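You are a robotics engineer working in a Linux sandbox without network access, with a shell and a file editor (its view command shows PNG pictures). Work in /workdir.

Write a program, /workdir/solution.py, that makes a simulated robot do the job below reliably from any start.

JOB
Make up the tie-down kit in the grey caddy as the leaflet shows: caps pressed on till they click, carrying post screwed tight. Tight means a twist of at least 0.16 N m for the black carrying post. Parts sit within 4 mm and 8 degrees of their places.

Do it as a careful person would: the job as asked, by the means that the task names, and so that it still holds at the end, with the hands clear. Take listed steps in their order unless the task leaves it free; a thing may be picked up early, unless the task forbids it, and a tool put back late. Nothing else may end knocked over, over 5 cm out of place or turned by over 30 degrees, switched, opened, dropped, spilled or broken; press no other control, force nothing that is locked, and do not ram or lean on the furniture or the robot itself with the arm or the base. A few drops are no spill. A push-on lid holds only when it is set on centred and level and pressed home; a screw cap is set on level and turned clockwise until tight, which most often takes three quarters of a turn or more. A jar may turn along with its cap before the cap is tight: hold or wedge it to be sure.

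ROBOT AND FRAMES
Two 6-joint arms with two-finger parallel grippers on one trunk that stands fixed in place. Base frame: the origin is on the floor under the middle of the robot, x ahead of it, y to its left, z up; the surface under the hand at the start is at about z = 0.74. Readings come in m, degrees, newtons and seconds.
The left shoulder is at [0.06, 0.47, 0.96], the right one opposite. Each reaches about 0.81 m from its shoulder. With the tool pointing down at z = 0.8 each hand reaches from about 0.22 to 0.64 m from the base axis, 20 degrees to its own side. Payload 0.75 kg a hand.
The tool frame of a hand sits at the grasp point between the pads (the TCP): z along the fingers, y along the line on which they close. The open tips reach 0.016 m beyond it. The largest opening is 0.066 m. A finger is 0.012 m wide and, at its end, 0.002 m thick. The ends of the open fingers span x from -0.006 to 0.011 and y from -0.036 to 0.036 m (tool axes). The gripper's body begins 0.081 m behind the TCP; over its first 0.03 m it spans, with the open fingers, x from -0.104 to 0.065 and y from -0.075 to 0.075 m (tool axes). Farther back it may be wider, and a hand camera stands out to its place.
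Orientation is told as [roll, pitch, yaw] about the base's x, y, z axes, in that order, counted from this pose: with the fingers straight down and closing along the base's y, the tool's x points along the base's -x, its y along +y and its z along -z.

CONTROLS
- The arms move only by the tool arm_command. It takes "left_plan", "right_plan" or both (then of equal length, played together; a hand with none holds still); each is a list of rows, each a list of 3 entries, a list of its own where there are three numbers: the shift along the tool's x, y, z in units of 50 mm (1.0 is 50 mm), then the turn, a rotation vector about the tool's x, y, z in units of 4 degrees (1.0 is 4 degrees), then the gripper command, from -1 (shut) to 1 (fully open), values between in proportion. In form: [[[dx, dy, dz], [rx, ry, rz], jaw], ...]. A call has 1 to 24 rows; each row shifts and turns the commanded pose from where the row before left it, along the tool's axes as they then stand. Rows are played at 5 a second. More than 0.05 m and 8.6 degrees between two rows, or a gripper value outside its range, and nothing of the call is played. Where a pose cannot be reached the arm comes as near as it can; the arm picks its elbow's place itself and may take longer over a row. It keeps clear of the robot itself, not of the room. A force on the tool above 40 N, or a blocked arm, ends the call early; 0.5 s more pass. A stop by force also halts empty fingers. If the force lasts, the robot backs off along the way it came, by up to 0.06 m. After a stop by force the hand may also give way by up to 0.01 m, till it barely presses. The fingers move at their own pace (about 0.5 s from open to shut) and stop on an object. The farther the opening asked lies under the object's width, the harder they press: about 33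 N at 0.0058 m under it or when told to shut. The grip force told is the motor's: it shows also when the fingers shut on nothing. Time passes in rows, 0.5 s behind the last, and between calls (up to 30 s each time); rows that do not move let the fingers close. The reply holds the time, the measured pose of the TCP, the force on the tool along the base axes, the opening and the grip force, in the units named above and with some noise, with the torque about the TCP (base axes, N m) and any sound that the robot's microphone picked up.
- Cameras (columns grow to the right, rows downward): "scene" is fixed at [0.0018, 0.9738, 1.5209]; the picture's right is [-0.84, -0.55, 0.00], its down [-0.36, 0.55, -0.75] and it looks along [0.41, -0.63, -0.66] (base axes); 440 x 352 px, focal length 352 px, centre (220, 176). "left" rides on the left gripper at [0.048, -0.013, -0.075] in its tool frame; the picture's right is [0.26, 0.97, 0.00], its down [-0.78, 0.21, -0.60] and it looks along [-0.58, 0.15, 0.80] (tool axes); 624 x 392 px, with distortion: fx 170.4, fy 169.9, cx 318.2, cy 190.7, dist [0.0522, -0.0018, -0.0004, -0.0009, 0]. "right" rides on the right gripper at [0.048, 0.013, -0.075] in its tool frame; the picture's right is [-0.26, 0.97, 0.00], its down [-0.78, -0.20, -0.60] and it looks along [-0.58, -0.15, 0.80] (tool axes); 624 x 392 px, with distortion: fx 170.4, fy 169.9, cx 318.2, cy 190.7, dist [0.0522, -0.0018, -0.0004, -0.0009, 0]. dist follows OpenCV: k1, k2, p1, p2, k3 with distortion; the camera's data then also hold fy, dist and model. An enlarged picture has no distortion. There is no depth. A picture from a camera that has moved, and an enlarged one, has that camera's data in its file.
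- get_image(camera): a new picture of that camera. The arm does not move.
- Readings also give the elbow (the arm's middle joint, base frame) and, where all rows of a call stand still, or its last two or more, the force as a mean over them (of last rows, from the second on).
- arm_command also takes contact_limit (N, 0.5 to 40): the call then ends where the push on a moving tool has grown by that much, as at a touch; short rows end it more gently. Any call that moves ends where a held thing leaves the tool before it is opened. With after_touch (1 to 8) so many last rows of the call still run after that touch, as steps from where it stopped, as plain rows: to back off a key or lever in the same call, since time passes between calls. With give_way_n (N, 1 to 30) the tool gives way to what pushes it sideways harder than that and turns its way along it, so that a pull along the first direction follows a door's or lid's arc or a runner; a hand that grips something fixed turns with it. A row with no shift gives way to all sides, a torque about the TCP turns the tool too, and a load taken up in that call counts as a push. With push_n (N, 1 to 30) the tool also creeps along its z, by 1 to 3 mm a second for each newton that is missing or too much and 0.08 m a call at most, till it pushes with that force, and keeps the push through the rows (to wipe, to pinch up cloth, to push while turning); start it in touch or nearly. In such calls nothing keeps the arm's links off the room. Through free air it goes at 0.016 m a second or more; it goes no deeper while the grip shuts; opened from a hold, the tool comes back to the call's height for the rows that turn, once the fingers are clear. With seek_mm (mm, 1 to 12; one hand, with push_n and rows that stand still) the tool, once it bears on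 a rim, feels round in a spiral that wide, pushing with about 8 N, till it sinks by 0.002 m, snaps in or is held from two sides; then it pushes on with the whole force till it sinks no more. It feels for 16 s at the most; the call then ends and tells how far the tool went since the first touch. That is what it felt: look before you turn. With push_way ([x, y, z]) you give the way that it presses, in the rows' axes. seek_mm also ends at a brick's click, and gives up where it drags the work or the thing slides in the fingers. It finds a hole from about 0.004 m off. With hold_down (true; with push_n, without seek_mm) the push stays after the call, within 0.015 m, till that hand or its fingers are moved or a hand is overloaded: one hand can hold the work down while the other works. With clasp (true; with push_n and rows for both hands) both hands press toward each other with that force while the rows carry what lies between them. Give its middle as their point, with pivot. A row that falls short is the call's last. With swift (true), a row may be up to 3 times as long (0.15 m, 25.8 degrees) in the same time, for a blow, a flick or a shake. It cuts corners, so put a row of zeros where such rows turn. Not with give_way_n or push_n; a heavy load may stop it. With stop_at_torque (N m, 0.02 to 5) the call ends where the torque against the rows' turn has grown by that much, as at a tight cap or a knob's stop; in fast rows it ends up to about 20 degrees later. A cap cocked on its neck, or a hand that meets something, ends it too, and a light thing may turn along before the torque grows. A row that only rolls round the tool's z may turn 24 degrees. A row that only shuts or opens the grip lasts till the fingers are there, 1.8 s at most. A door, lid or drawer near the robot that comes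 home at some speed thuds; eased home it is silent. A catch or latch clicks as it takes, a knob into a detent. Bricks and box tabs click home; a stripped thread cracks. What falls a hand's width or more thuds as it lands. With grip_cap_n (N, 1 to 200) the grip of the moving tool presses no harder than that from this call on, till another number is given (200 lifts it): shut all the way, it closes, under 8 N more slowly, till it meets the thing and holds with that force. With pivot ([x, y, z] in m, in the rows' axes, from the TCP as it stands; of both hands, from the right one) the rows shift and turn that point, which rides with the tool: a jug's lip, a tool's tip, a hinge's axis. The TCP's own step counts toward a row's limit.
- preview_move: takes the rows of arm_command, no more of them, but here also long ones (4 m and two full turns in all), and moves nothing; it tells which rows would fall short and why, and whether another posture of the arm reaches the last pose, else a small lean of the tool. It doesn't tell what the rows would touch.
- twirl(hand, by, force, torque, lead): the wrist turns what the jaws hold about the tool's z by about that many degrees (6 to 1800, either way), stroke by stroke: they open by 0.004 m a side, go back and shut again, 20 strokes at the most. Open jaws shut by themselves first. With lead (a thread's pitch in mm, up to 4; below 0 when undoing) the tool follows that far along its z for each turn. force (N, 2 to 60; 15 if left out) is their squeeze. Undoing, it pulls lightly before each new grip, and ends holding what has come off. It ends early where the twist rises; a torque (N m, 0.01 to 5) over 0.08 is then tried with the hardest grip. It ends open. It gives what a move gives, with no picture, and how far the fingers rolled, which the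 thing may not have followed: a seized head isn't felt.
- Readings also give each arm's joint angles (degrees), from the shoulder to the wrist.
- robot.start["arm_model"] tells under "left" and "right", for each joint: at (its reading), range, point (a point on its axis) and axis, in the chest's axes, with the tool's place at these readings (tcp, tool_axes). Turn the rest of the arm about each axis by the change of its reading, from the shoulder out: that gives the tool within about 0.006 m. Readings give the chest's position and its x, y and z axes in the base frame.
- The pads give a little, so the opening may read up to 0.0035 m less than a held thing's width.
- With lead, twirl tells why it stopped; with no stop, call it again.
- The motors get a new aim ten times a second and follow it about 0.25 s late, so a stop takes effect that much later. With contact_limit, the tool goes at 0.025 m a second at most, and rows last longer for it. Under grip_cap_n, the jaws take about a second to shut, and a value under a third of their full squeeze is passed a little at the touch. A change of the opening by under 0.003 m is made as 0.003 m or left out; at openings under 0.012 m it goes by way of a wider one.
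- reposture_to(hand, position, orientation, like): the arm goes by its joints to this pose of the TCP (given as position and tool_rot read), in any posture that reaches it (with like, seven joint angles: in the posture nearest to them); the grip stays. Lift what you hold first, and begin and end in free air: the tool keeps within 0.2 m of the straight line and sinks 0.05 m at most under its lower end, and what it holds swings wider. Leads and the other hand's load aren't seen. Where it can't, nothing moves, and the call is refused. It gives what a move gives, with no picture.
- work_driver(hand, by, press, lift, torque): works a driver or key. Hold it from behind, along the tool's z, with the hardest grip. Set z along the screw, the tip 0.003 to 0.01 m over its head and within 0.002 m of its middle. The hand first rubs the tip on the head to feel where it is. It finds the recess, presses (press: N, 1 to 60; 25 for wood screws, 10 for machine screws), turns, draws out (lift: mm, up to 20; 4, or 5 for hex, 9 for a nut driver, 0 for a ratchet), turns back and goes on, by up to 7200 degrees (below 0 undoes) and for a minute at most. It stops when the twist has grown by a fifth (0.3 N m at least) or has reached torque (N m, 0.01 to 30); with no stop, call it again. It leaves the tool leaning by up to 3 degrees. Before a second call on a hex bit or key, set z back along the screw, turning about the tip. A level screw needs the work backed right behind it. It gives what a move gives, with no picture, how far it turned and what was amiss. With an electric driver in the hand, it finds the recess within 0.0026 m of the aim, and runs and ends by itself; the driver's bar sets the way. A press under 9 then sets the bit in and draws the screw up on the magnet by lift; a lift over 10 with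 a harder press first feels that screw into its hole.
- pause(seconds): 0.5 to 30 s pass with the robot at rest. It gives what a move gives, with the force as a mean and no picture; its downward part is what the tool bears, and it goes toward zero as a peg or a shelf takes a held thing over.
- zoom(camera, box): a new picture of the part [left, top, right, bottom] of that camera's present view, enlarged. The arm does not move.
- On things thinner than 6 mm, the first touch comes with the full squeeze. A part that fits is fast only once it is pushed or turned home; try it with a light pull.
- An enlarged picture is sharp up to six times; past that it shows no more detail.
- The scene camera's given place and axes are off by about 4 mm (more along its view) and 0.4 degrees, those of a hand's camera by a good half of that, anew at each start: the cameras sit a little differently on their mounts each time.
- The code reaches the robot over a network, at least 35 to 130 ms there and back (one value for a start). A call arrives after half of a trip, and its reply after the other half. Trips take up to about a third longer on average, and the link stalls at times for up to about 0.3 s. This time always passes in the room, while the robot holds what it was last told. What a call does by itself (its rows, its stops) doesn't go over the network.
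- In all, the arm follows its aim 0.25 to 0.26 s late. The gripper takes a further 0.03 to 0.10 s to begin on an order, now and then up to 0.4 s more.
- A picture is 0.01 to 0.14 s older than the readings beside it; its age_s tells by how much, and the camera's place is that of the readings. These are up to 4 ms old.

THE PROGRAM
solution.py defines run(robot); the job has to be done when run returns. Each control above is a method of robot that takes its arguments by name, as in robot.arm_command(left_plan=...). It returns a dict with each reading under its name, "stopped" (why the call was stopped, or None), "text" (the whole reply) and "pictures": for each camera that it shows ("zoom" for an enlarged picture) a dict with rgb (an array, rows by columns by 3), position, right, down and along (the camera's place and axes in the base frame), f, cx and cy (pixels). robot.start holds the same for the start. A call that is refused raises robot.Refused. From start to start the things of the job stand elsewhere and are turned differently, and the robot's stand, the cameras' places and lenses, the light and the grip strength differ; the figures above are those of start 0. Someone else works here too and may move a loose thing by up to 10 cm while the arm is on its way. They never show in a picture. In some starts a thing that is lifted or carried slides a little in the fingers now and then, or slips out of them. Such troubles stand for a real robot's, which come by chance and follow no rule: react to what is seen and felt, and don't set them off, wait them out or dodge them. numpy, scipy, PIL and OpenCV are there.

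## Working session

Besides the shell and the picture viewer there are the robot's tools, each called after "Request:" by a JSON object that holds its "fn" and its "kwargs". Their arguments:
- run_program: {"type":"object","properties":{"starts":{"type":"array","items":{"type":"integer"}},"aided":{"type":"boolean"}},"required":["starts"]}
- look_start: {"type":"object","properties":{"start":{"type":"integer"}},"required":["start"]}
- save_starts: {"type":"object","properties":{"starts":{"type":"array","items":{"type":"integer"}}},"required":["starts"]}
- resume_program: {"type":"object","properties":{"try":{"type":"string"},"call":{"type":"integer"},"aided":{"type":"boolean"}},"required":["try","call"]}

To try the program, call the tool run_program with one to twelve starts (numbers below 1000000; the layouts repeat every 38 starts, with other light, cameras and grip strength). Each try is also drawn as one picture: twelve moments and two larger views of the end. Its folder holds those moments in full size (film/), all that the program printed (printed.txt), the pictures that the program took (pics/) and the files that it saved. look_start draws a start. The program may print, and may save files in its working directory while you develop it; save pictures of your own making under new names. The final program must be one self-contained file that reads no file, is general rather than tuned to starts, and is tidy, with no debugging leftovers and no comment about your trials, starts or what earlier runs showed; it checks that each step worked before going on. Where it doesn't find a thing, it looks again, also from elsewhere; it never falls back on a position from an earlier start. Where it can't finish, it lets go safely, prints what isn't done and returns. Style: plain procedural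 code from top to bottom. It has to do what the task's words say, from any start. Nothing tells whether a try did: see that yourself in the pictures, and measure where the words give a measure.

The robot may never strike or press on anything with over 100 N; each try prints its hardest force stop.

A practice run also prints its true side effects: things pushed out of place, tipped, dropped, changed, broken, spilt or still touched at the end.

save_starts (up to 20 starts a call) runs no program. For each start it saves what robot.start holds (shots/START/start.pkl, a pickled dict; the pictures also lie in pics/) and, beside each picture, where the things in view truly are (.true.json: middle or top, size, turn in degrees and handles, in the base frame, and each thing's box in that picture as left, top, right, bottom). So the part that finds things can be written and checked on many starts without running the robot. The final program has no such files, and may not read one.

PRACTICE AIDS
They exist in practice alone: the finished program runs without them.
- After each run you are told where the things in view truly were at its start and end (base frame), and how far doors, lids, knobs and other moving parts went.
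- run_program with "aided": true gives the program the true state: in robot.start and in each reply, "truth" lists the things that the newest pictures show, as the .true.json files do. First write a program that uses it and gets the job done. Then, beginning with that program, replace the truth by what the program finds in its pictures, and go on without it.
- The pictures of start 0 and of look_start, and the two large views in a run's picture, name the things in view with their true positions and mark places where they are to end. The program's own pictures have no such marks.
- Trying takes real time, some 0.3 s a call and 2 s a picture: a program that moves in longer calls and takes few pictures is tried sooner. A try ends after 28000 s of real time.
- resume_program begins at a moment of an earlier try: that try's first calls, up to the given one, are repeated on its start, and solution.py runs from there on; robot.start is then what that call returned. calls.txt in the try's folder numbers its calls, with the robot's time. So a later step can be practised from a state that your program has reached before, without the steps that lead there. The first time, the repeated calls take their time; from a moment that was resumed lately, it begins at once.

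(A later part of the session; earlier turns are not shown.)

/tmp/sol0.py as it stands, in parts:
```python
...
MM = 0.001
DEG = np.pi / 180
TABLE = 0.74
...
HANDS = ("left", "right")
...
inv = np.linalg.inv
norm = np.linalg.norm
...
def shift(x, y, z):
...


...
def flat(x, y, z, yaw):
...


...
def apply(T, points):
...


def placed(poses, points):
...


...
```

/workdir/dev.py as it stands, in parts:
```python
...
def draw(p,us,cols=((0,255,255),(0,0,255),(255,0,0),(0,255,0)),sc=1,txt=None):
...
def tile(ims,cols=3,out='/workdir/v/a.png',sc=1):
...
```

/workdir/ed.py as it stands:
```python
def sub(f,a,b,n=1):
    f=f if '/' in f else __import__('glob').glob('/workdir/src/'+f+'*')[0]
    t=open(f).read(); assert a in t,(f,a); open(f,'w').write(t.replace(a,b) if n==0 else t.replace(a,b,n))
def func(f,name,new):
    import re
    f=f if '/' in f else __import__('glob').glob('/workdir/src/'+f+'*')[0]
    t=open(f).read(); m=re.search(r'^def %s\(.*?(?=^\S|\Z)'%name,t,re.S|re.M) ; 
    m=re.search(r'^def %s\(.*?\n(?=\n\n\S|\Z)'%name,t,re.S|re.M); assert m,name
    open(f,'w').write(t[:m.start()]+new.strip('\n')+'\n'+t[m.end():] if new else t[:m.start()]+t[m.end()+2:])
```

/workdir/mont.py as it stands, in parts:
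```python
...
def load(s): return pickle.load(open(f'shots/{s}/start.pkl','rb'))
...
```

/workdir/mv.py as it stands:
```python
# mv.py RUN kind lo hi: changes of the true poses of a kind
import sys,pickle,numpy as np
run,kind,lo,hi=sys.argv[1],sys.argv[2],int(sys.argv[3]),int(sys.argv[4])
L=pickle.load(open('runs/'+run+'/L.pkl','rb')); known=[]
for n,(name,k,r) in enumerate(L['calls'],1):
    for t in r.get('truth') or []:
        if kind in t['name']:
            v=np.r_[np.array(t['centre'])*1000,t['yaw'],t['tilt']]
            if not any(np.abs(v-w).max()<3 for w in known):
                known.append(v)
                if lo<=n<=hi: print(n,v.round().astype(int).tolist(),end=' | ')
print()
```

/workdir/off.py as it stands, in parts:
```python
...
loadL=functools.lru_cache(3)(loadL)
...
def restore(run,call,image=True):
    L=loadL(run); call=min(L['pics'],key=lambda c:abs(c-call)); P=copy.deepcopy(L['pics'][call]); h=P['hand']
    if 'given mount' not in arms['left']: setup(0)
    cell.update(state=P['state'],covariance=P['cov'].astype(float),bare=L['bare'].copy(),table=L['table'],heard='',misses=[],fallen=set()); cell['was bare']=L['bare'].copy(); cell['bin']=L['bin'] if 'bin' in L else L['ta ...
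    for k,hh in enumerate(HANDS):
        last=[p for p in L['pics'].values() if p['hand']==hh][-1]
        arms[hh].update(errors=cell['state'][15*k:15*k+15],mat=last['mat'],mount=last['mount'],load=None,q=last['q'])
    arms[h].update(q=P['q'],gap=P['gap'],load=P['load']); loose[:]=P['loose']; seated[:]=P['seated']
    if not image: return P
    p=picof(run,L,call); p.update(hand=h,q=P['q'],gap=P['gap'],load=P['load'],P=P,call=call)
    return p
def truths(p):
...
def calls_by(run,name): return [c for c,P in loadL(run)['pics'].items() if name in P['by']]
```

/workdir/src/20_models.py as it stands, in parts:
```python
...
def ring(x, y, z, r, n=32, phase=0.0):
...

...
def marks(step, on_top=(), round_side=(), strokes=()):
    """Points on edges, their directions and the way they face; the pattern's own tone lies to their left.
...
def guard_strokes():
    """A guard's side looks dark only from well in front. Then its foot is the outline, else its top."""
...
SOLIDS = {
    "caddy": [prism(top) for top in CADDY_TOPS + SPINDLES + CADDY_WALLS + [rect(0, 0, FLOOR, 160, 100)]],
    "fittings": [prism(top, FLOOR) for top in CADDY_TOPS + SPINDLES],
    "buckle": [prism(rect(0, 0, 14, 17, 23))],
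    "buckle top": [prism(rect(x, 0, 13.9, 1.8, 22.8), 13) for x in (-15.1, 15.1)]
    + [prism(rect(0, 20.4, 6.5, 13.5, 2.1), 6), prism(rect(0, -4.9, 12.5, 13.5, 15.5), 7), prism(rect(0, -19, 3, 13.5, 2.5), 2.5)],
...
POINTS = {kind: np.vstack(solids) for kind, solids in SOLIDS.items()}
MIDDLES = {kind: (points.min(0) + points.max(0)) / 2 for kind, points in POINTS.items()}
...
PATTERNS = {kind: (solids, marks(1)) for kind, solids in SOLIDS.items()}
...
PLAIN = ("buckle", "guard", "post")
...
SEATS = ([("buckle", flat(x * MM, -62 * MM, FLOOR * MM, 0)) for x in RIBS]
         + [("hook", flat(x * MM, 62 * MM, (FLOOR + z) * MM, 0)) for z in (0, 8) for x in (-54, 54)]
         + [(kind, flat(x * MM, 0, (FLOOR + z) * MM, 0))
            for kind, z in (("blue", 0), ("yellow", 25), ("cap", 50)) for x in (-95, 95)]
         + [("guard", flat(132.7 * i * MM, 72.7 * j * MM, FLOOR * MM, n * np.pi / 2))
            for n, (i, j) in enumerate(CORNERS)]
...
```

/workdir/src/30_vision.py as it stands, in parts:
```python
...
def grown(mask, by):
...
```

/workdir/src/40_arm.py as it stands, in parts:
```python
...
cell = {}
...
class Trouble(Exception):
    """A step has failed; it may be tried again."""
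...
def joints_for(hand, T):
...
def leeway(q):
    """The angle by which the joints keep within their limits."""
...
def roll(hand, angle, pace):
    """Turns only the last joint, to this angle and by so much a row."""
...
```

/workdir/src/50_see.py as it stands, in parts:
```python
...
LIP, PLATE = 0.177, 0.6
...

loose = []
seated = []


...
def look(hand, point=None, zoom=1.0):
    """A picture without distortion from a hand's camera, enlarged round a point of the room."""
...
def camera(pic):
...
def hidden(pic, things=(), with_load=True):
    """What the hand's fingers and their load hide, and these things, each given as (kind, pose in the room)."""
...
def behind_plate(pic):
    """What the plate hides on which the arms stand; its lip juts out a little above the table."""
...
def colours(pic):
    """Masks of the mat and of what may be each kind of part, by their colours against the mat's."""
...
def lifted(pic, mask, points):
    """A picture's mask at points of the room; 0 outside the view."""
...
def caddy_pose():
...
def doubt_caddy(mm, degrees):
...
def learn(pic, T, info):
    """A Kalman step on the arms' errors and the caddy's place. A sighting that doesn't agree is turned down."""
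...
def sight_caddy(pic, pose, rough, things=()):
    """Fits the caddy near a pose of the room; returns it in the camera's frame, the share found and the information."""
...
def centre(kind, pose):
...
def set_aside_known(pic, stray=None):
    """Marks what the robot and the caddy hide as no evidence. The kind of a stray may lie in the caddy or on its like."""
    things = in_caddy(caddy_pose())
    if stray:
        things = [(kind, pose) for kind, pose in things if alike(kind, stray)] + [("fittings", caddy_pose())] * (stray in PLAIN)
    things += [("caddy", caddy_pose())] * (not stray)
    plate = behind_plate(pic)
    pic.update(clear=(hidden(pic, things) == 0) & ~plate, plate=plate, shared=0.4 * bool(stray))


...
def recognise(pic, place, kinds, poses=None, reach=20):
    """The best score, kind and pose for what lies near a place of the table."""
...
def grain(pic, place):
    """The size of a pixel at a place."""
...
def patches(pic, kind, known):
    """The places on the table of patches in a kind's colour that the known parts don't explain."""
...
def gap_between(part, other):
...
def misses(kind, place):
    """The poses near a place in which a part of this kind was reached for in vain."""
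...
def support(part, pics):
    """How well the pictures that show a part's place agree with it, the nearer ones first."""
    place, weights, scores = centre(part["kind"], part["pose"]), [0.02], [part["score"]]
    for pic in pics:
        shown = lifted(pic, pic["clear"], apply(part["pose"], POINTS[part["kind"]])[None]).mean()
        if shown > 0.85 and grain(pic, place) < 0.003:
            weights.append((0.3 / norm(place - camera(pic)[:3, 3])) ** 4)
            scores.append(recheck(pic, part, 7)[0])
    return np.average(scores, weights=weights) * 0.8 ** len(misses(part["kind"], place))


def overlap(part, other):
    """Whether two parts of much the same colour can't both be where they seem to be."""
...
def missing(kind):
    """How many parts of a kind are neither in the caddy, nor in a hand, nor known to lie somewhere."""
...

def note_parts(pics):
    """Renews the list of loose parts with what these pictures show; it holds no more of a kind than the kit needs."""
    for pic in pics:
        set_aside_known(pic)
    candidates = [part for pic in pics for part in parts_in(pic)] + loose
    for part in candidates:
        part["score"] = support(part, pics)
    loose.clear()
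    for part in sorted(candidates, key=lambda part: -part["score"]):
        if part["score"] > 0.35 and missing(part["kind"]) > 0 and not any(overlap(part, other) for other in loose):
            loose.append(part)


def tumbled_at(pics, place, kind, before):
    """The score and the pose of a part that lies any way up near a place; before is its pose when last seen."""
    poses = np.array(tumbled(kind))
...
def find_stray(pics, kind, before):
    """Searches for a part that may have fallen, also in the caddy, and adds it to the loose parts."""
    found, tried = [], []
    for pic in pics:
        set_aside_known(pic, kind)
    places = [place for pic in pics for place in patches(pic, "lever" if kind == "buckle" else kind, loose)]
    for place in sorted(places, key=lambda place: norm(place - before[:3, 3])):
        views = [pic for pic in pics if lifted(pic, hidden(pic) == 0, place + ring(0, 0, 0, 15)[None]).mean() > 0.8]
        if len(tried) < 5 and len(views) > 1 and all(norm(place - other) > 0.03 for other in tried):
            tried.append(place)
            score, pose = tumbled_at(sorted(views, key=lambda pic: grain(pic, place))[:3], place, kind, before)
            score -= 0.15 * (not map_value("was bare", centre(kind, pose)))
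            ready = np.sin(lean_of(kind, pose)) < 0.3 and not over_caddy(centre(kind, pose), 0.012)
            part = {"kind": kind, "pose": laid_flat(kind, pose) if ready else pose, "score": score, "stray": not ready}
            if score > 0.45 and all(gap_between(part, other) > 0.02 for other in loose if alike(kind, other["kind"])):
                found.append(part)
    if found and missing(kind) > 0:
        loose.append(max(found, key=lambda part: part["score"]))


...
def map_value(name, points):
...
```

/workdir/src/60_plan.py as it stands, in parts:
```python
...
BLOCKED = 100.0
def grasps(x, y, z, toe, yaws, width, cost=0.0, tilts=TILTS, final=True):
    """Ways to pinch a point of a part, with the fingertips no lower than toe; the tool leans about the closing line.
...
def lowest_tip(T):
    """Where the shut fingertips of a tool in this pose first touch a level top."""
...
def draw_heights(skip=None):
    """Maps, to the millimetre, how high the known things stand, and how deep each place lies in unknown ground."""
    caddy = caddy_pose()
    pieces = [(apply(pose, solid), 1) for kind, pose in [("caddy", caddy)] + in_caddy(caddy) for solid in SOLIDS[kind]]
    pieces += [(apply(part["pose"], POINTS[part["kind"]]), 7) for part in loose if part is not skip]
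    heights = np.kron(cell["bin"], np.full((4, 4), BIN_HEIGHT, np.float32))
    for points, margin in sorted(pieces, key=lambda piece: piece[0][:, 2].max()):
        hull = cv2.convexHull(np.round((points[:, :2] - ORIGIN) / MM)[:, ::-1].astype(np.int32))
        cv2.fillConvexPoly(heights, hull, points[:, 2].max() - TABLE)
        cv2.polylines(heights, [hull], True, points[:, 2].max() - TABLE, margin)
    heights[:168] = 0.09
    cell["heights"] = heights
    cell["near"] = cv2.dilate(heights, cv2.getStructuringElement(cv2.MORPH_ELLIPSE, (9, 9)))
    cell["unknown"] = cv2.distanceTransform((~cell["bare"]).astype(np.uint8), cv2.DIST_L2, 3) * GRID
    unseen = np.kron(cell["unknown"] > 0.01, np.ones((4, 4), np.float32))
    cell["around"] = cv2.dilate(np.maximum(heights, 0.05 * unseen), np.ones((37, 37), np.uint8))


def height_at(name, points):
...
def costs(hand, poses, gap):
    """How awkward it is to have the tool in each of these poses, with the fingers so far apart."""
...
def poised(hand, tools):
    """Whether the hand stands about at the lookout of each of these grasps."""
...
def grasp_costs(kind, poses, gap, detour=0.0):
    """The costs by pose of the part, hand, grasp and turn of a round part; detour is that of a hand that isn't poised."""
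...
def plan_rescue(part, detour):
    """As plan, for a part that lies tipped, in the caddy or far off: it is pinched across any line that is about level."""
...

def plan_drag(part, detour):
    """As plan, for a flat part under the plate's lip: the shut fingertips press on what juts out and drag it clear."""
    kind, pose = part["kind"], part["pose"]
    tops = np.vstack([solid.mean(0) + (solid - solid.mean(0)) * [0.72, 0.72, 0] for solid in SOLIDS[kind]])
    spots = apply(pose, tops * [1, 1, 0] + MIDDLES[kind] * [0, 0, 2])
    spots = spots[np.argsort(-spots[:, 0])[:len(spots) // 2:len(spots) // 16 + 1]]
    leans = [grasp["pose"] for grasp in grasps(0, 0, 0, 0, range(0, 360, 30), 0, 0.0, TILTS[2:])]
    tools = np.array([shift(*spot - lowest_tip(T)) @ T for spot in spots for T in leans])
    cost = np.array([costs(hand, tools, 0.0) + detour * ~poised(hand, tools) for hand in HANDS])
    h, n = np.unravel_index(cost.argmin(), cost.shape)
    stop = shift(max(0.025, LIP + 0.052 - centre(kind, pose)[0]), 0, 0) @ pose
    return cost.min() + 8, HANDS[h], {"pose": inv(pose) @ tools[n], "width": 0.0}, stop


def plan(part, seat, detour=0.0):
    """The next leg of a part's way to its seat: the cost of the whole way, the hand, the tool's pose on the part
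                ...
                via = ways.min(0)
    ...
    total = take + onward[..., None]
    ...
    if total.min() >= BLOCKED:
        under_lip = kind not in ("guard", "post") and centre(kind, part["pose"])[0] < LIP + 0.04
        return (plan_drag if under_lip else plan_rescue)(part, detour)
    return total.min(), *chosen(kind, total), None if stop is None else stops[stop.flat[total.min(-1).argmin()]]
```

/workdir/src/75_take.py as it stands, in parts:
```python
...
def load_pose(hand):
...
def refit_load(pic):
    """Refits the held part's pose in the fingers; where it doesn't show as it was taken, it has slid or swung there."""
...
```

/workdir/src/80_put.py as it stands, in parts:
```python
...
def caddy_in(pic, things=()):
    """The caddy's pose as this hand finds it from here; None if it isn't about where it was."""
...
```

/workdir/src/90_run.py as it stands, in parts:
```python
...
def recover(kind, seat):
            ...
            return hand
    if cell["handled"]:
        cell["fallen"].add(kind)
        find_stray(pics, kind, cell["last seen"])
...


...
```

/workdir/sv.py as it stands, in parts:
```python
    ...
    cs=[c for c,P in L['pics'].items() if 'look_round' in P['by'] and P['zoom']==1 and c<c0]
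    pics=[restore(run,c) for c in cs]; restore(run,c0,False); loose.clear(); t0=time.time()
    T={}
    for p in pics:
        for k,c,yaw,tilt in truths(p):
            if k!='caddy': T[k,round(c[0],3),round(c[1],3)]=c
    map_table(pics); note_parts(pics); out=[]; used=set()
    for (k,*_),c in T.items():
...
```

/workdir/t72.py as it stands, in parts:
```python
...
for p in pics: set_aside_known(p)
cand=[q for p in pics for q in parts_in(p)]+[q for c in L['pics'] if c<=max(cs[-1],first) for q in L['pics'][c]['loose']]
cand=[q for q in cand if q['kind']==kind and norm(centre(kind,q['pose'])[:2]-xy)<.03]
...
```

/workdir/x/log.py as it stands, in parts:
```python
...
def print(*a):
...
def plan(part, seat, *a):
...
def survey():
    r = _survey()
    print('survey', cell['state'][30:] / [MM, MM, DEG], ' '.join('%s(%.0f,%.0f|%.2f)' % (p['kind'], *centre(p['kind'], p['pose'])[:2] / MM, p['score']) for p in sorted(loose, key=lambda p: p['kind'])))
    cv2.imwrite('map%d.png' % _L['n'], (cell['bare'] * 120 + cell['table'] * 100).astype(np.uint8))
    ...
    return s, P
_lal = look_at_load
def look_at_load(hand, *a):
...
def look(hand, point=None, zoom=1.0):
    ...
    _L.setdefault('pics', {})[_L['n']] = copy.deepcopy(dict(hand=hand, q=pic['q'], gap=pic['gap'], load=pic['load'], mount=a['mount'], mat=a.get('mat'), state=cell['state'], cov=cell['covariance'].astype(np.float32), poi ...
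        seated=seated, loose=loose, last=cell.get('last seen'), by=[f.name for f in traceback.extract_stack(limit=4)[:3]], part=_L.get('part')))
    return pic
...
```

```bash
cd /workdir && cat > e1.py <<'EOF'
from ed import *
# --- list of loose parts
sub('50','''    plate = behind_plate(pic)
    pic.update(clear=(hidden(pic, things) == 0) & ~plate, plate=plate, shared=0.4 * bool(stray))
''','''    plate, cover = behind_plate(pic), hidden(pic, things)
    if pic["load"]:
        cover |= grown(colours(pic)[pic["load"]["kind"]].astype(np.uint8), 2)
    pic.update(clear=(cover == 0) & ~plate, plate=plate, shared=0.4 * bool(stray))
''')
func('50','parts_in','''def in_plate(part):
    """Whether a part would reach into the plate, so that it can't be there."""
    x, y, z = apply(part["pose"], POINTS[part["kind"]]).T
    return ((x < LIP - 6 * MM) & (np.abs(y) < PLATE - 0.04) & (z > TABLE + 0.038)).any()


def parts_in(pic):
    """The loose parts that a picture seems to show on the table. One that is largely hidden there counts for less."""
    found = []
    for kinds in (["hook"], ["blue"], ["yellow"], ["cap"], PLAIN, PLAIN):
        for place in patches(pic, kinds[0], found):
            score, kind, pose = recognise(pic, place, kinds)
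            part = {"kind": kind, "pose": pose, "score": score, "stray": False}
            if score > 0.5 and not in_plate(part) and all(gap_between(part, other) > 0.02 for other in found):
                found.append(dict(part, score=score if in_sight(pic, part) else 0.75 * score))
    return found
''')
sub('50','''def in_plate(part):''','''def in_sight(pic, part):
    return lifted(pic, pic["clear"], apply(part["pose"], POINTS[part["kind"]])[None]).mean() > 0.85


def in_plate(part):''')
sub('50','''        shown = lifted(pic, pic["clear"], apply(part["pose"], POINTS[part["kind"]])[None]).mean()
        if shown > 0.85 and grain(pic, place) < 0.003:
''','''        if in_sight(pic, part) and grain(pic, place) < 0.003:
''')
func('50','note_parts','''def note_parts(pics):
    """Renews the list of loose parts with what these pictures show.

    It holds no more of a kind than the kit needs; the rest is doubtful, and the hands only keep clear of it.
    """
    for pic in pics:
        set_aside_known(pic)
    candidates = [part for pic in pics for part in parts_in(pic)] + loose + doubtful
    for part in candidates:
        part["score"] = support(part, pics)
    loose[:] = doubtful[:] = []
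    for part in sorted(candidates, key=lambda part: -part["score"]):
        if part["score"] > 0.35 and not any(overlap(part, other) for other in loose + doubtful):
            (loose if missing(part["kind"]) > 0 else doubtful).append(part)
''')
sub('50','''loose = []
seated = []''','''loose = []
doubtful = []
seated = []''')
sub('60','''for part in loose if part is not skip]''','''for part in loose + doubtful if part is not skip]''')
sub('70','''    loose.clear()
    note_parts(pics)''','''    loose[:] = doubtful[:] = []
    note_parts(pics)''')
sub('90','''    loose.clear()
    seated.clear()
''','''    loose[:] = doubtful[:] = seated[:] = []
''')
# --- strays
sub('50','''key=lambda place: norm(place - before[:3, 3])):''','''key=lambda place: norm(place - before[:3, 3]) + 0.3 * (not map_value("was bare", place))):''')
sub('50','len(tried) < 5 and','len(tried) < 8 and')
sub('90','''    if cell["handled"]:
        cell["fallen"]''','''    if cell["handled"] or len(misses(kind, place)) > 1:
        cell["fallen"]''')
# --- dragging
func('60','plan_drag','''def plan_drag(part, detour):
    """As plan, for a flat part that is too far off or under the plate's lip: the shut fingertips press on it and drag it."""
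    kind, pose = part["kind"], part["pose"]
    tops = np.vstack([solid.mean(0) + (solid - solid.mean(0)) * (kind != "hook") * 0.72 for solid in SOLIDS[kind]])
    tops = tops[np.unique(np.round(tops[:, :2] / 0.01), axis=0, return_index=True)[1]]
    spots = apply(pose, tops * [1, 1, 0] + MIDDLES[kind] * [0, 0, 2])
    leans = [grasp["pose"] for grasp in grasps(0, 0, 0, 0, range(0, 360, 15), 0, 0.0, (20, 35, 49, 56, 60))]
    tools = np.array([shift(*spot - lowest_tip(T)) @ T for spot in spots for T in leans])
    cost = np.array([costs(hand, tools, 0.0) + detour * ~poised(hand, tools) for hand in HANDS])
    h, n = np.unravel_index(cost.argmin(), cost.shape)
    ways = np.array([shift(*way) for mm in (30, 55) for way in ring(0, 0, 0, mm, 16)])
    bumps = (height_at("heights", placed(ways @ pose, POINTS[kind])) > 0).mean(1)
    after = costs(HANDS[h], ways @ tools[n], 0.0) + 200 * bumps + grasp_costs(kind, ways @ pose, wide_gap).min((1, 2, 3)) / 2
    return cost.min() + 8, HANDS[h], {"pose": inv(pose) @ tools[n], "width": 0.0}, ways[after.argmin()] @ pose
''')
sub('60','''        under_lip = kind not in ("guard", "post") and centre(kind, part["pose"])[0] < LIP + 0.04
        return (plan_drag if under_lip else plan_rescue)(part, detour)
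''','''        rescue, under_lip = plan_rescue(part, detour), centre(kind, part["pose"])[0] < LIP + 0.04
        return rescue if kind in ("guard", "post") or rescue[0] < BLOCKED and not under_lip else plan_drag(part, detour)
''')
EOF
PYTHONPATH=. python3 e1.py; sed -i "s/loose\[:\]=P\['loose'\];/loose[:]=P['loose']; doubtful[:]=P.get('doubtful',[]);/" off.py; sed -i "s/seated=seated, loose=loose,/seated=seated, loose=loose, doubtful=doubtful,/" x/log.py
sed -i "s/for p in sorted(loose, key=lambda p: p\['kind'\])))/for p in sorted(loose, key=lambda p: p['kind'])), '??', ' '.join('%s(%.0f,%.0f|%.2f)' % (p['kind'], *centre(p['kind'], p['pose'])[:2] \/ MM, p['score']) for p in doubtful))/" x/log.py
cat > t73.py <<'EOF'
exec(open('off.py').read())
np.set_printoptions(precision=0,suppress=True,linewidth=200)
def show(kind,x,y,yaw):
    pose=flat(x,y,TABLE,yaw*DEG); pose=shift(*(np.array([x,y])-centre(kind,pose)[:2]),0)@pose
    part=dict(kind=kind,pose=pose,score=1,stray=False); t0=time.time(); r=plan(part,[s for k,s in SEATS if k==kind][-1]); G=pose@r[2]['pose'] if r[2] else np.eye(4)
    print(kind,x,y,'cost %.1f'%r[0],r[1],'w%.0f'%(r[2]['width']/MM if r[2] else -1),'tilt %.0f'%(np.arccos(-G[2,2]*.9999)/DEG),lowest_tip(G)/MM,'leeway %.1f'%(leeway(joints_for(r[1],G))/DEG),None if r[3] is None else centre(kind,r[3])/MM,'%.1fs'%(time.time()-t0))
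restore('030_start93',536,False); loose[:]=[p for p in loose if p['kind']!='hook']
show('hook',.672,-.02,-81); show('hook',.665,-.02,10); show('hook',.68,-.04,-130); show('buckle',.67,-.05,20); show('cap',.67,-.05,20); show('blue',.68,-.05,20); show('guard',.68,-.05,20)
show('buckle',.175,-.1,20); show('hook',.18,-.15,80); show('cap',.185,-.2,0); show('buckle',.19,-.45,50)
EOF
(ulimit -v 3000000; timeout 550 python3 t73.py); cat sv.py | head -20
```

```text
hook 0.672 -0.02 cost 11.2 right w0 tilt 49 [665. -59. 748.] leeway 2.1 [621.   1. 744.] 1.8s
hook 0.665 -0.02 cost 16.3 right w28 tilt 49 [630. -27. 741.] leeway 2.4 [304.   4. 744.] 1.5s
hook 0.68 -0.04 cost 10.8 right w48 tilt 49 [662. -61. 741.] leeway 2.1 [ 608. -128.  747.] 1.8s
buckle 0.67 -0.05 cost 11.9 right w46 tilt 49 [657. -55. 742.] leeway 0.6 [304.   4. 747.] 1.1s
cap 0.67 -0.05 cost 11.1 right w0 tilt 49 [664. -59. 754.] leeway 3.1 [619. -29. 747.] 0.4s
blue 0.68 -0.05 cost 10.9 right w0 tilt 49 [665. -62. 765.] leeway 4.6 [629. -29. 752.] 0.5s
guard 0.68 -0.05 cost 17.8 right w6 tilt 56 [669. -34. 766.] leeway 0.6 [304.   4. 762.] 0.9s
buckle 0.175 -0.1 cost 10.4 right w0 tilt 35 [ 192. -111.  754.] leeway 30.6 [ 226. -121.  747.] 1.5s
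hook 0.18 -0.15 cost 10.2 right w8 tilt 28 [ 189. -107.  741.] leeway 32.0 [304.   4. 744.] 1.5s
cap 0.185 -0.2 cost 4.3 right w30 tilt 28 [ 189. -200.  742.] leeway 40.6 None 0.3s
buckle 0.19 -0.45 cost 11.3 right w0 tilt 35 [ 211. -451.  754.] leeway 28.9 [ 241. -429.  747.] 1.6s
# survey recall: sv.py RUN|PREFIX ...
exec(open('off.py').read())
np.set_printoptions(precision=0,suppress=True,linewidth=200)
if os.environ.get('X'): exec(open(os.environ['X']).read())
import collections; S=collections.defaultdict(list)
for pre in sys.argv[1:]:
  for d in sorted(glob.glob('runs/'+pre+('' if 'start' in pre else '*'))):
    run=os.path.basename(d); L=loadL(run); c0=min(k for k,P in L['pics'].items() if 'inspect' in P['by'] or 'draw_caddy_near' in P['by'] or 'slide_caddy' in P['by'])
    cs=[c for c,P in L['pics'].items() if 'look_round' in P['by'] and P['zoom']==1 and c<c0]
    pics=[restore(run,c) for c in cs]; restore(run,c0,False); loose.clear(); t0=time.time()
    T={}
    for p in pics:
        for k,c,yaw,tilt in truths(p):
            if k!='caddy': T[k,round(c[0],3),round(c[1],3)]=c
    map_table(pics); note_parts(pics); out=[]; used=set()
    for (k,*_),c in T.items():
        m=[(norm(centre(k,p['pose'])[:2]-c[:2]),n) for n,p in enumerate(loose) if p['kind']==k]
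        if m and min(m)[0]<.03: used.add(min(m)[1]); s=loose[min(m)[1]]['score']; S[k].append(s); out+=['%s%s %.2f'%(k,c[:2]/MM,s)]*int(s<.55)
        else: out.append('MISSED %s%s'%(k,c[:2]/MM))
    out+=['EXTRA %s%s %.2f'%(p['kind'],centre(p['kind'],p['pose'])[:2]/MM,p['score']) for n,p in enumerate(loose) if n not in used and (p['kind'] not in('cap','post','buckle') or p['score']<.66)]; S['post']+=[p['score'] for p in loose if p['kind']=='post']
```

```bash
cd /workdir && cat >> t73.py <<'EOF'
pose=flat(.672,-.02,TABLE,-81*DEG); draw_heights()
ways=np.array([shift(*way) for way in ring(0,0,0,55,16)])[6:12]
np.set_printoptions(precision=2)
print(ways[:,:2,3]/MM,(height_at("heights", placed(ways @ pose, POINTS['hook'])) > 0).mean(1),grasp_costs('hook', ways @ pose, wide_gap).min((2,3)).T,[(p['kind'],centre(p['kind'],p['pose'])[:2]) for p in loose if centre(p['kind'],p['pose'])[1]<0.1])
EOF
sed -i 's/^show(/#show(/' t73.py; python3 t73.py; sed -i 's/restore(run,c0,False); loose.clear();/restore(run,c0,False); loose.clear(); doubtful.clear();/' sv.py; tail -4 sv.py | cut -c1-400
```

```text
[[-38.89  38.89]
 [-50.81  21.05]
 [-55.     0.  ]
 [-50.81 -21.05]
 [-38.89 -38.89]
 [-21.05 -50.81]] [0. 0. 0. 0. 0. 0.] [[  5.92 100.   100.     7.73 100.   100.  ]
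 [100.     4.3    3.69   3.32   3.29   3.58]] [('post', array([ 0.36, -0.2 ])), ('cap', array([0.34, 0.08]))]
        else: out.append('MISSED %s%s'%(k,c[:2]/MM))
    out+=['EXTRA %s%s %.2f'%(p['kind'],centre(p['kind'],p['pose'])[:2]/MM,p['score']) for n,p in enumerate(loose) if n not in used and (p['kind'] not in('cap','post','buckle') or p['score']<.66)]; S['post']+=[p['score'] for p in loose if p['kind']=='post']
    print(run[4:],len(T),len(loose),'%.0fs'%(time.time()-t0),' '.join(out),flush=True)
print(' '.join('%s %.2f/%.2f'%(k,np.median(v),np.percentile(v,5)) for k,v in S.items()))
```

```bash
cd /workdir && sed -i "s/    print(run\[4:\],len(T)/    out+=['??%s%s %.2f'%(p['kind'],centre(p['kind'],p['pose'])[:2]\/MM,p['score']) for p in doubtful]\n    print(run[4:],len(T)/" sv.py && (ulimit -v 3000000; timeout 570 python3 sv.py 030 > /tmp/sv1.txt 2>&1 &  timeout 570 python3 sv.py 028 > /tmp/sv2.txt 2>&1; wait); cat /tmp/sv1.txt /tmp/sv2.txt | cut -c1-330
```

```text
start105 15 19 28s 
start107 15 18 29s ??buckle[198.  93.] 0.66 ??guard[265. 138.] 0.51 ??buckle[595.   2.] 0.45 ??guard[240. 200.] 0.37
start108 15 19 33s ??buckle[179. 277.] 0.52 ??buckle[ 174. -283.] 0.49 ??buckle[671.  22.] 0.44 ??buckle[178. 150.] 0.43 ??buckle[177. 218.] 0.41 ??blue[696. -84.] 0.41 ??buckle[ 174. -212.] 0.41
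start114 15 19 32s ??buckle[170. 287.] 0.48 ??buckle[173. 501.] 0.42 ??buckle[163.  97.] 0.42 ??buckle[170. 206.] 0.39
start117 15 19 30s 
start148 15 19 31s ??buckle[180. 264.] 0.51 ??buckle[ 174. -288.] 0.49 ??buckle[172. 473.] 0.42 ??buckle[ 174. -213.] 0.41 ??buckle[170. 418.] 0.41 ??buckle[ 176. -115.] 0.39 ??buckle[175. -23.] 0.38 ??buckle[781. 729.] 0.38
start149 15 19 30s ??buckle[839. 780.] 0.38
start150 15 19 32s MISSED guard[376. 264.] EXTRA guard[369. 233.] 0.67 ??guard[386. 274.] 0.53 ??buckle[ 176. -374.] 0.43 ??buckle[172. 146.] 0.42 ??blue[ 696. -168.] 0.41 ??buckle[176. 231.] 0.40 ??buckle[171. 435.] 0.38 ??buckle[ 175. -298.] 0.38 ??buckle[174.  35.] 0.38
start80 15 19 27s 
start93 15 19 26s 
guard 0.75/0.59 blue 0.74/0.71 hook 0.85/0.79 buckle 0.82/0.72 yellow 0.72/0.70 post 0.79/0.74
start103 15 18 19s ??buckle[232. -22.] 0.53 ??buckle[287.  -6.] 0.43
start104 15 19 25s ??buckle[172. 134.] 0.41 ??buckle[174. 179.] 0.40 ??buckle[174. 392.] 0.39 ??buckle[174. 467.] 0.38
start105 15 19 25s ??buckle[853. 781.] 0.41
start106 15 19 24s 
start107 15 19 24s guard[326. 549.] 0.54
start108 15 19 25s guard[291. 582.] 0.52 ??guard[366.  67.] 0.49 ??buckle[672.  23.] 0.44
start109 15 19 23s ??buckle[838. 791.] 0.43 ??guard[395. 594.] 0.42
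start80 15 19 18s 
start93 15 19 23s 
start97 15 19 26s 
guard 0.74/0.56 blue 0.74/0.71 hook 0.86/0.78 buckle 0.81/0.71 yellow 0.72/0.68 post 0.80/0.73
```

```bash
cd /workdir && awk -F'[# ]' '$2>=735 && $2<=830' runs/030_start117/out.txt | cut -c1-150; python3 mv.py 030_start117 guard 755 785;  python3 mv.py 030_start117 caddy 130 1484; python3 - <<'EOF'
import pickle
L=pickle.load(open('/workdir/runs/030_start117/L.pkl','rb'))
for f in L['fits']:
    if 760<f['call']<830 and f['kind']=='caddy': print(f['call'],'%.2f'%f['found'],len(f['u']),end=' | ')
EOF
cat t59.py
```

```text
#746 1138s guard: 0.2 mm aside, 1.2 mm above, 0.4 degrees off its seat
#750 1144s    let go: found 0.81 1.4 mm aside, -1.0 mm above, 1.8 degrees
#750 1144s   plan guard [397.5 448.7 762.5]  cost 0.4 left w4 tilt 1 stop None
#755 1155s   plan guard [397.9 449.7 762.5]  cost 0.4 left w4 tilt 1 stop None
#772 1177s guard: 7.9 mm aside, 17.5 mm above, 2.1 degrees off its seat
#782 1185s the caddy isn't where it was
#806 1222s   plan guard [412.  460.  762.5]  cost 0.3 left w4 tilt 1 stop None
#810 1227s   plan guard [413.4 460.3 762.5]  cost 0.3 left w4 tilt 1 stop None
#825 1248s the caddy isn't where it was
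760 [394, 452, 778, 178, 0] | 761 [510, 213, 801, 99, 0] | 762 [509, 210, 801, 99, 0] | 766 [513, 213, 790, 99, 1] | 768 [516, 213, 788, 99, 1] | 773 [520, 210, 800, 99, 3] | 776 [514, 212, 804, 99, 1] | 780 [511, 211, 772, 99, 1] | 784 [511, 212, 846, 99, 1] | 785 [443, 98, 860, -143, 6] | 
223 [360, 272, 775, -171, 0] | 293 [367, 263, 775, -171, 0] | 1438 [370, 262, 775, -171, 0] | 
765 0.83 119 | 772 0.75 57 | 775 0.90 78 | 778 0.74 141 | 782 0.38 69 | 782 0.34 68 | 782 0.38 69 | 793 0.96 350 | 797 0.98 286 | 820 0.73 135 | 825 0.34 66 | 825 0.39 67 | 825 0.34 66 | exec(open('off.py').read())
ims=[]
for a in sys.argv[1:]:
    run,c=a.split(':'); p=restore(run,int(c)); im=p['rgb'][...,::-1].copy(); cv2.putText(im,f"{run[9:]}:{p['call']}",(3,14),0,.5,(0,255,255),1); ims.append(im)
ims.append(cv2.resize(cv2.imread(glob.glob('runs/%s/pics/*scene.png'%run)[0]),(624,388)) if glob.glob('runs/%s/pics/*scene.png'%run) else ims[0])
tile(ims,2)
```

```bash
cd /workdir && cat > t74.py <<'EOF'
# whole pictures with the logged best fits: t74.py run:call ...
exec(open('off.py').read())
ims=[]
for a in sys.argv[1:]:
    run,c=a.split(':'); p=restore(run,int(c)); F=[f for f in loadL(run)['fits'] if f['call']==p['call']]
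    best=[max([f for f in F if f['kind']==k],key=lambda f:f['found']) for k in dict.fromkeys(f['kind'] for f in F)]
    im=draw(p,[f['u'][::1 if f['kind']=='caddy' else 3] for f in best]); cv2.putText(im,f"{run[9:]}:{p['call']} "+' '.join('%s %.2f'%(f['kind'],f['found']) for f in best),(3,14),0,.5,(0,255,255),1); ims.append(im)
tile(ims,2)
EOF
python3 t74.py 030_start117:765 030_start117:772 030_start117:778 030_start117:782
```

```text
(no output)
```

View /workdir/v/a.png

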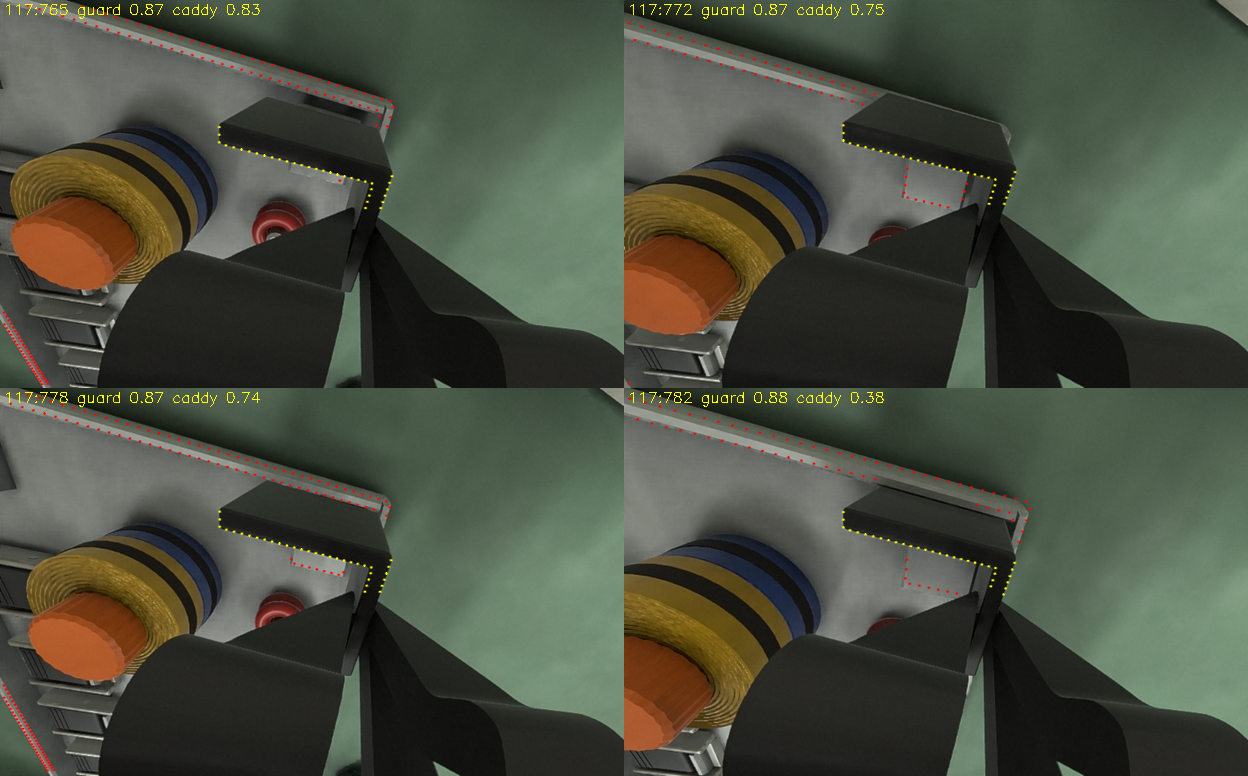

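```bash
cd /workdir && awk -F'[# ]' '$2>=805 && $2<=935' runs/030_start149/out.txt | cut -c1-150; python3 mv.py 030_start149 guard 812 890;  python3 mv.py 030_start149 caddy 130 1041; python3 t74.py 030_start149:821 030_start149:828 030_start149:840 030_start149:865
```

```text
#805 1224s guard: 1.2 mm aside, 1.7 mm above, 0.3 degrees off its seat
#809 1228s    let go: found 0.77 0.2 mm aside, -1.9 mm above, 1.2 degrees
#809 1228s   plan guard [345.9 621.7 762.5]  cost 0.0 left w4 tilt 1 stop None
#813 1235s   plan guard [346.1 620.3 762.5]  cost 0.0 left w4 tilt 1 stop None
#828 1257s    held moved [ 0.2 -0.4  7.8  0.8 17.8  0.2] [0.57, 0.89, 0.89, 0.89, 0.57, 0.56]
#828 1257s guard: 3.7 mm aside, 6.1 mm above, 16.6 degrees off its seat
#840 1269s    held moved [ 0.4 -1.4 -2.8  0.  11.7 -0.4] [0.54, 0.61, 0.67, 0.66, 1.0, 0.54]
#840 1269s guard: 4.2 mm aside, 15.6 mm above, 10.4 degrees off its seat
#846 1274s    held moved [ 4.9 -0.   3.9  0.1 15.2 -0.1] [0.49, 0.95, 0.96, 0.98, 0.97, 0.5]
#854 1282s    held moved [-2.9  0.2  4.2  0.1 10.3 -0.2] [0.45, 0.86, 0.85, 0.83, 0.61, 0.61]
#854 1282s guard: 2.2 mm aside, 10.7 mm above, 9.3 degrees off its seat
#857 1285s    held moved [ -8.5  -0.1   5.1  -0.1 -18.8   0.3] [0.17, 0.69, 0.72, 0.74, 0.86, 0.2]
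#865 1293s guard: 2.0 mm aside, 10.9 mm above, 0.6 degrees off its seat
#877 1303s guard: 3.4 mm aside, 10.9 mm above, 0.7 degrees off its seat
#887 1313s guard: 5.8 mm aside, 10.5 mm above, 4.1 degrees off its seat
#888 1314s the guard didn't go onto its seat
#910 1349s   plan guard [496.   60.  762.5]  cost 0.7 left w4 tilt 10 stop None
#914 1356s   plan guard [481.3  59.2 762.5]  cost 0.7 left w4 tilt 10 stop None
#927 1371s guard: 1.9 mm aside, -0.9 mm above, 0.5 degrees off its seat
#931 1376s    let go: found 0.74 0.9 mm aside, -1.5 mm above, 0.2 degrees
#931 1376s   plan post [317.6  54.2 758.3]  cost 6.1 left w40 tilt 45 stop [344. 448.]
818 [340, 622, 778, 12, 0] | 819 [411, 239, 803, 4, 0] | 820 [463, 182, 803, 2, 0] | 824 [466, 178, 789, 2, 1] | 825 [469, 178, 783, 2, 5] | 829 [467, 174, 812, 1, 8] | 832 [465, 177, 807, 2, 10] | 835 [465, 177, 796, 2, 9] | 836 [468, 177, 790, 1, 5] | 838 [469, 176, 789, 1, 2] | 841 [468, 174, 807, 1, 1] | 844 [467, 177, 804, 2, 11] | 847 [470, 177, 801, 2, 26] | 850 [472, 177, 791, 2, 25] | 855 [471, 176, 812, 2, 24] | 858 [453, 177, 810, 2, 15] | 861 [453, 178, 803, 3, 14] | 862 [456, 176, 793, 2, 12] | 866 [455, 174, 812, 3, 11] | 869 [454, 178, 810, 2, 11] | 872 [452, 178, 801, 3, 11] | 873 [453, 178, 791, 2, 8] | 878 [454, 177, 808, 2, 7] | 890 [454, 176, 848, 0, 10] | 
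1003 [537, 314, 775, -88, 0] | 
```

View /workdir/v/a.png

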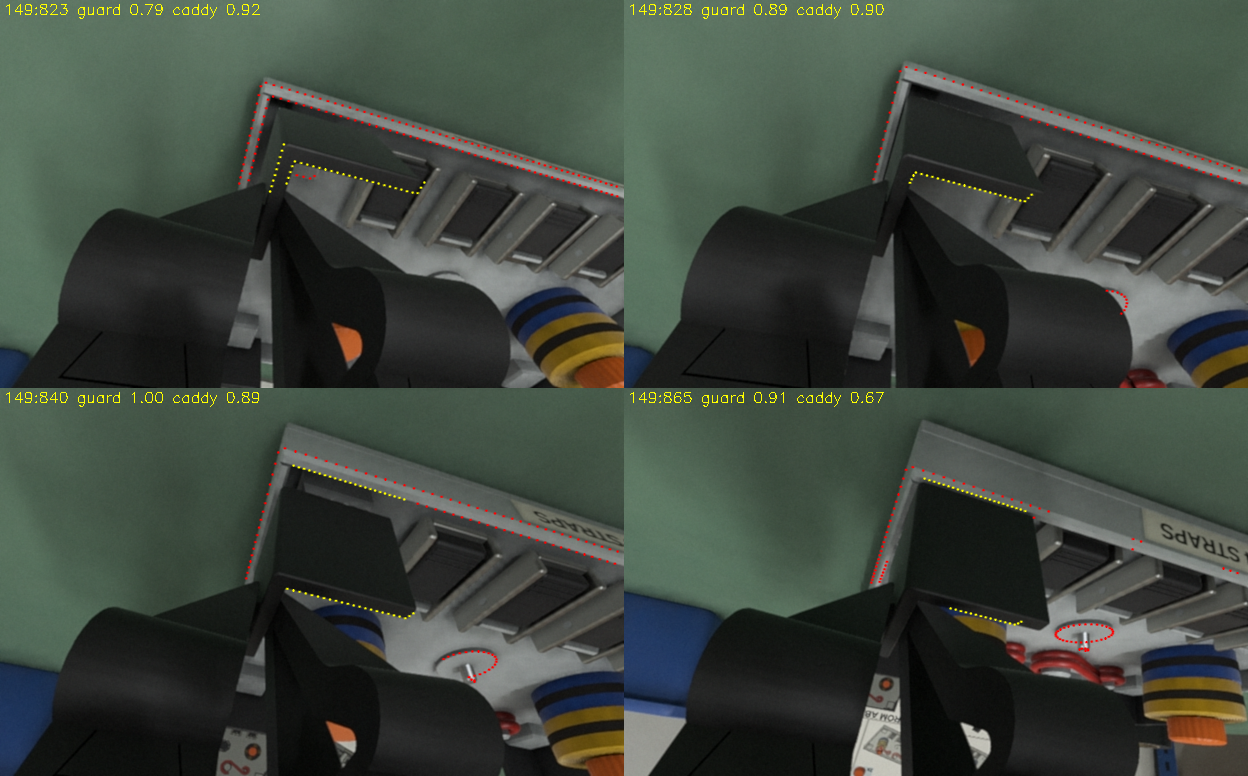

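```bash
cd /workdir && cat > e1.py <<'EOF'
from ed import *
func('50','note_parts','''def note_parts(pics):
    """Renews the list of loose parts with what these pictures show.

    It holds no more of a kind than the kit needs; the rest is doubtful, and the hands only keep clear of it.
    """
    for pic in pics:
        set_aside_known(pic)
    candidates = [part for pic in pics for part in parts_in(pic)] + loose + doubtful
    for part in candidates:
        part["score"] = support(part, pics)
    candidates.sort(key=lambda part: -part["score"])
    loose[:] = doubtful[:] = []
    for part in candidates:
        if part["score"] > 0.35 and missing(part["kind"]) > 0 and not any(overlap(part, other) for other in loose):
            loose.append(part)
    for part in candidates:
        if part["score"] > (0.45 if part["kind"] == "guard" else 0.55) and not any(overlap(part, other) for other in loose + doubtful):
            doubtful.append(part)
''')
func('80','caddy_in','''def caddy_in(pic, things=()):
    """The caddy's pose as this hand finds it in a picture that it has just taken, or else in a wide one from there."""
    wide = None
    for rough, enough, mm, degrees in ((False, 0.55, 1.5, 0.5), (True, 0.65, 15, 4), (False, 0.55, 0, 0), (False, 0.42, 0, 0)):
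        wide = wide if mm else wide or look(pic["hand"])
        view = wide if wide and enough > 0.5 else pic
        T, found, info = sight_caddy(view, caddy_pose(), rough, things)
        if found > enough:
            doubt_caddy(mm, degrees)
            if learn(view, T, info):
                T = sight_caddy(view, caddy_pose(), False, things)[0] if rough else T
                draw_heights()
                return camera(view) @ T
    raise Trouble("the caddy isn't where it was")
''')
EOF
PYTHONPATH=. python3 e1.py; grep -n "caddy_in\|caddy_below" src/*.py x/*.py | cut -c1-150
cat > t75.py <<'EOF'
# held guards against the truth: t75.py PREFIX..
exec(open('off.py').read())
if os.environ.get('X'): exec(open(os.environ['X']).read())
E=[]; bad=[]
for pre in sys.argv[1:]:
  for d in sorted(glob.glob('runs/'+pre+'*')):
    run=os.path.basename(d); L=loadL(run)
    for c in calls_by(run,'look_at_load'):
        P=L['pics'][c]
        if not P['load'] or P['load']['kind']!='guard': continue
        p=restore(run,c); refit_load(p); G=load_pose(p['hand']); cc=centre('guard',G)
        tr=[t for t in truths(p) if t[0]=='guard' and norm(t[1]-cc)<.03]
        if not tr: continue
        lean=np.arccos(min(1,abs(G[2,2])))/DEG; t=tr[0][3]; t=min(t,180-t); E.append((lean-t,(cc-tr[0][1])[2]/MM))
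        if abs(lean-t)>4: bad.append('%s:%d %.0f/%.0f'%(run[4:].replace('start',''),c,lean,t))
E=np.array(E); print(len(E),'lean err median %.1f p90 %.1f'%(np.median(abs(E[:,0])),np.percentile(abs(E[:,0]),90)),'z sd %.1f'%E[:,1].std(),len(bad),' | '.join(bad))
EOF
cat > /tmp/x1.py <<'EOF'
def guard_strokes2():
    foot = np.array([(21, 21, 0), (-21, 21, 0), (-21, 17, 0), (17, 17, 0), (17, -21, 0), (21, -21, 0)])
    strokes = guard_strokes(); up=np.array([0,0,44.0])
    for a, b in zip(foot, np.roll(foot, -1, 0)):
        outward = np.cross(b - a, [0, 0, 1]) / norm(b - a)
        if norm(b-a)>10:
            if a.min()==-21: strokes.append((a+up,a,outward-[0,0,.06]))
            if b.min()==-21: strokes.append((b,b+up,outward-[0,0,.06]))
    return strokes
PATTERNS['guard']=[],marks(0.6,strokes=guard_strokes2())
EOF
(ulimit -v 3000000; timeout 560 python3 t75.py 030 028 > /tmp/a1.txt 2>&1 & X=/tmp/x1.py timeout 560 python3 t75.py 030 028 > /tmp/a2.txt 2>&1; wait); cat /tmp/a1.txt /tmp/a2.txt | cut -c1-700
```

```text
src/80_put.py:11:def caddy_in(pic, things=()):
src/80_put.py:27:def caddy_below(hand):
src/80_put.py:29:    caddy = caddy_in(look_at_load(hand))
src/80_put.py:67:    seen = caddy_in(look(hand, caddy[:3, 3], 1.2))
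src/80_put.py:109:            caddy = caddy_below(hand)
src/80_put.py:118:        caddy = caddy_below(hand)
src/80_put.py:134:    caddy = caddy_in(pic, [(kind, caddy_pose() @ seat)])
Traceback (most recent call last):
  File "/workdir/t75.py", line 11, in <module>
    p=restore(run,c); refit_load(p); G=load_pose(p['hand']); cc=centre('guard',G)
                      ~~~~~~~~~~^^^
  File "/workdir/src/75_take.py", line 87, in refit_load
    found, T, _ = refit(usual, 0.5, 0.5)
                  ~~~~~^^^^^^^^^^^^^^^^^
  File "/workdir/src/75_take.py", line 81, in refit
    T, found, _ = fit(pic, kind, start, screened(pic, kind, start), sigma, (8, 5, 3.5, 2.5, 2), inv(start) @ pinch)
                                        ~~~~~~~~^^^^^^^^^^^^^^^^^^
  File "/workdir/src/50_see.py", line 60, in screened
    behind = (sight[..., 2] - TABLE < height_at("heights", sight) - 2 * MM).any(1)
                                      ~~~~~~~~~^^^^^^^^^^^^^^^^^^
  File "/workdir/src/60_plan.py", line 111, in height_at
    return cell[name][index[..., 0], index[..., 1]]
           ~~~~^^^^^^
KeyError: 'heights'
Traceback (most recent call last):
  File "/workdir/t75.py", line 11, in <module>
    p=restore(run,c); refit_load(p); G=load_pose(p['hand']); cc=centre('guard',G)
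                      ~~~~~~~~~~^^^
  File "/workdir/src/75_take.py", line 87, in refit_load
    found, T, _ = refit(usual, 0.5, 0.5)
                  ~~~~~^^^^^^^^^^^^^^^^^
  File "/workdir/src/75_take.py", line 81, in refit
    T, found, _ = fit(pic, kind, start, screened(pic, kind, start), sigma, (8, 5, 3.5, 2.5, 2), inv(start) @ pinch)
                                        ~~~~~~~~^^^^^^^^^^^^^^^^^^
  File "/workdir/src/50_see.py", line 60, in screened
    behind = (sight[..., 2] - TABLE < height_at("heights", sight) - 2 * MM).any(1)
                                      ~~~~~~~~~^^^^^^^^^^^^^^^^^^
  File "/workdir/src/60_plan.py", line 111, in height_at
    return cell[name][index[..., 0], index[..., 1]]
           ~~~~^^^^^^
KeyError: 'heights'
```

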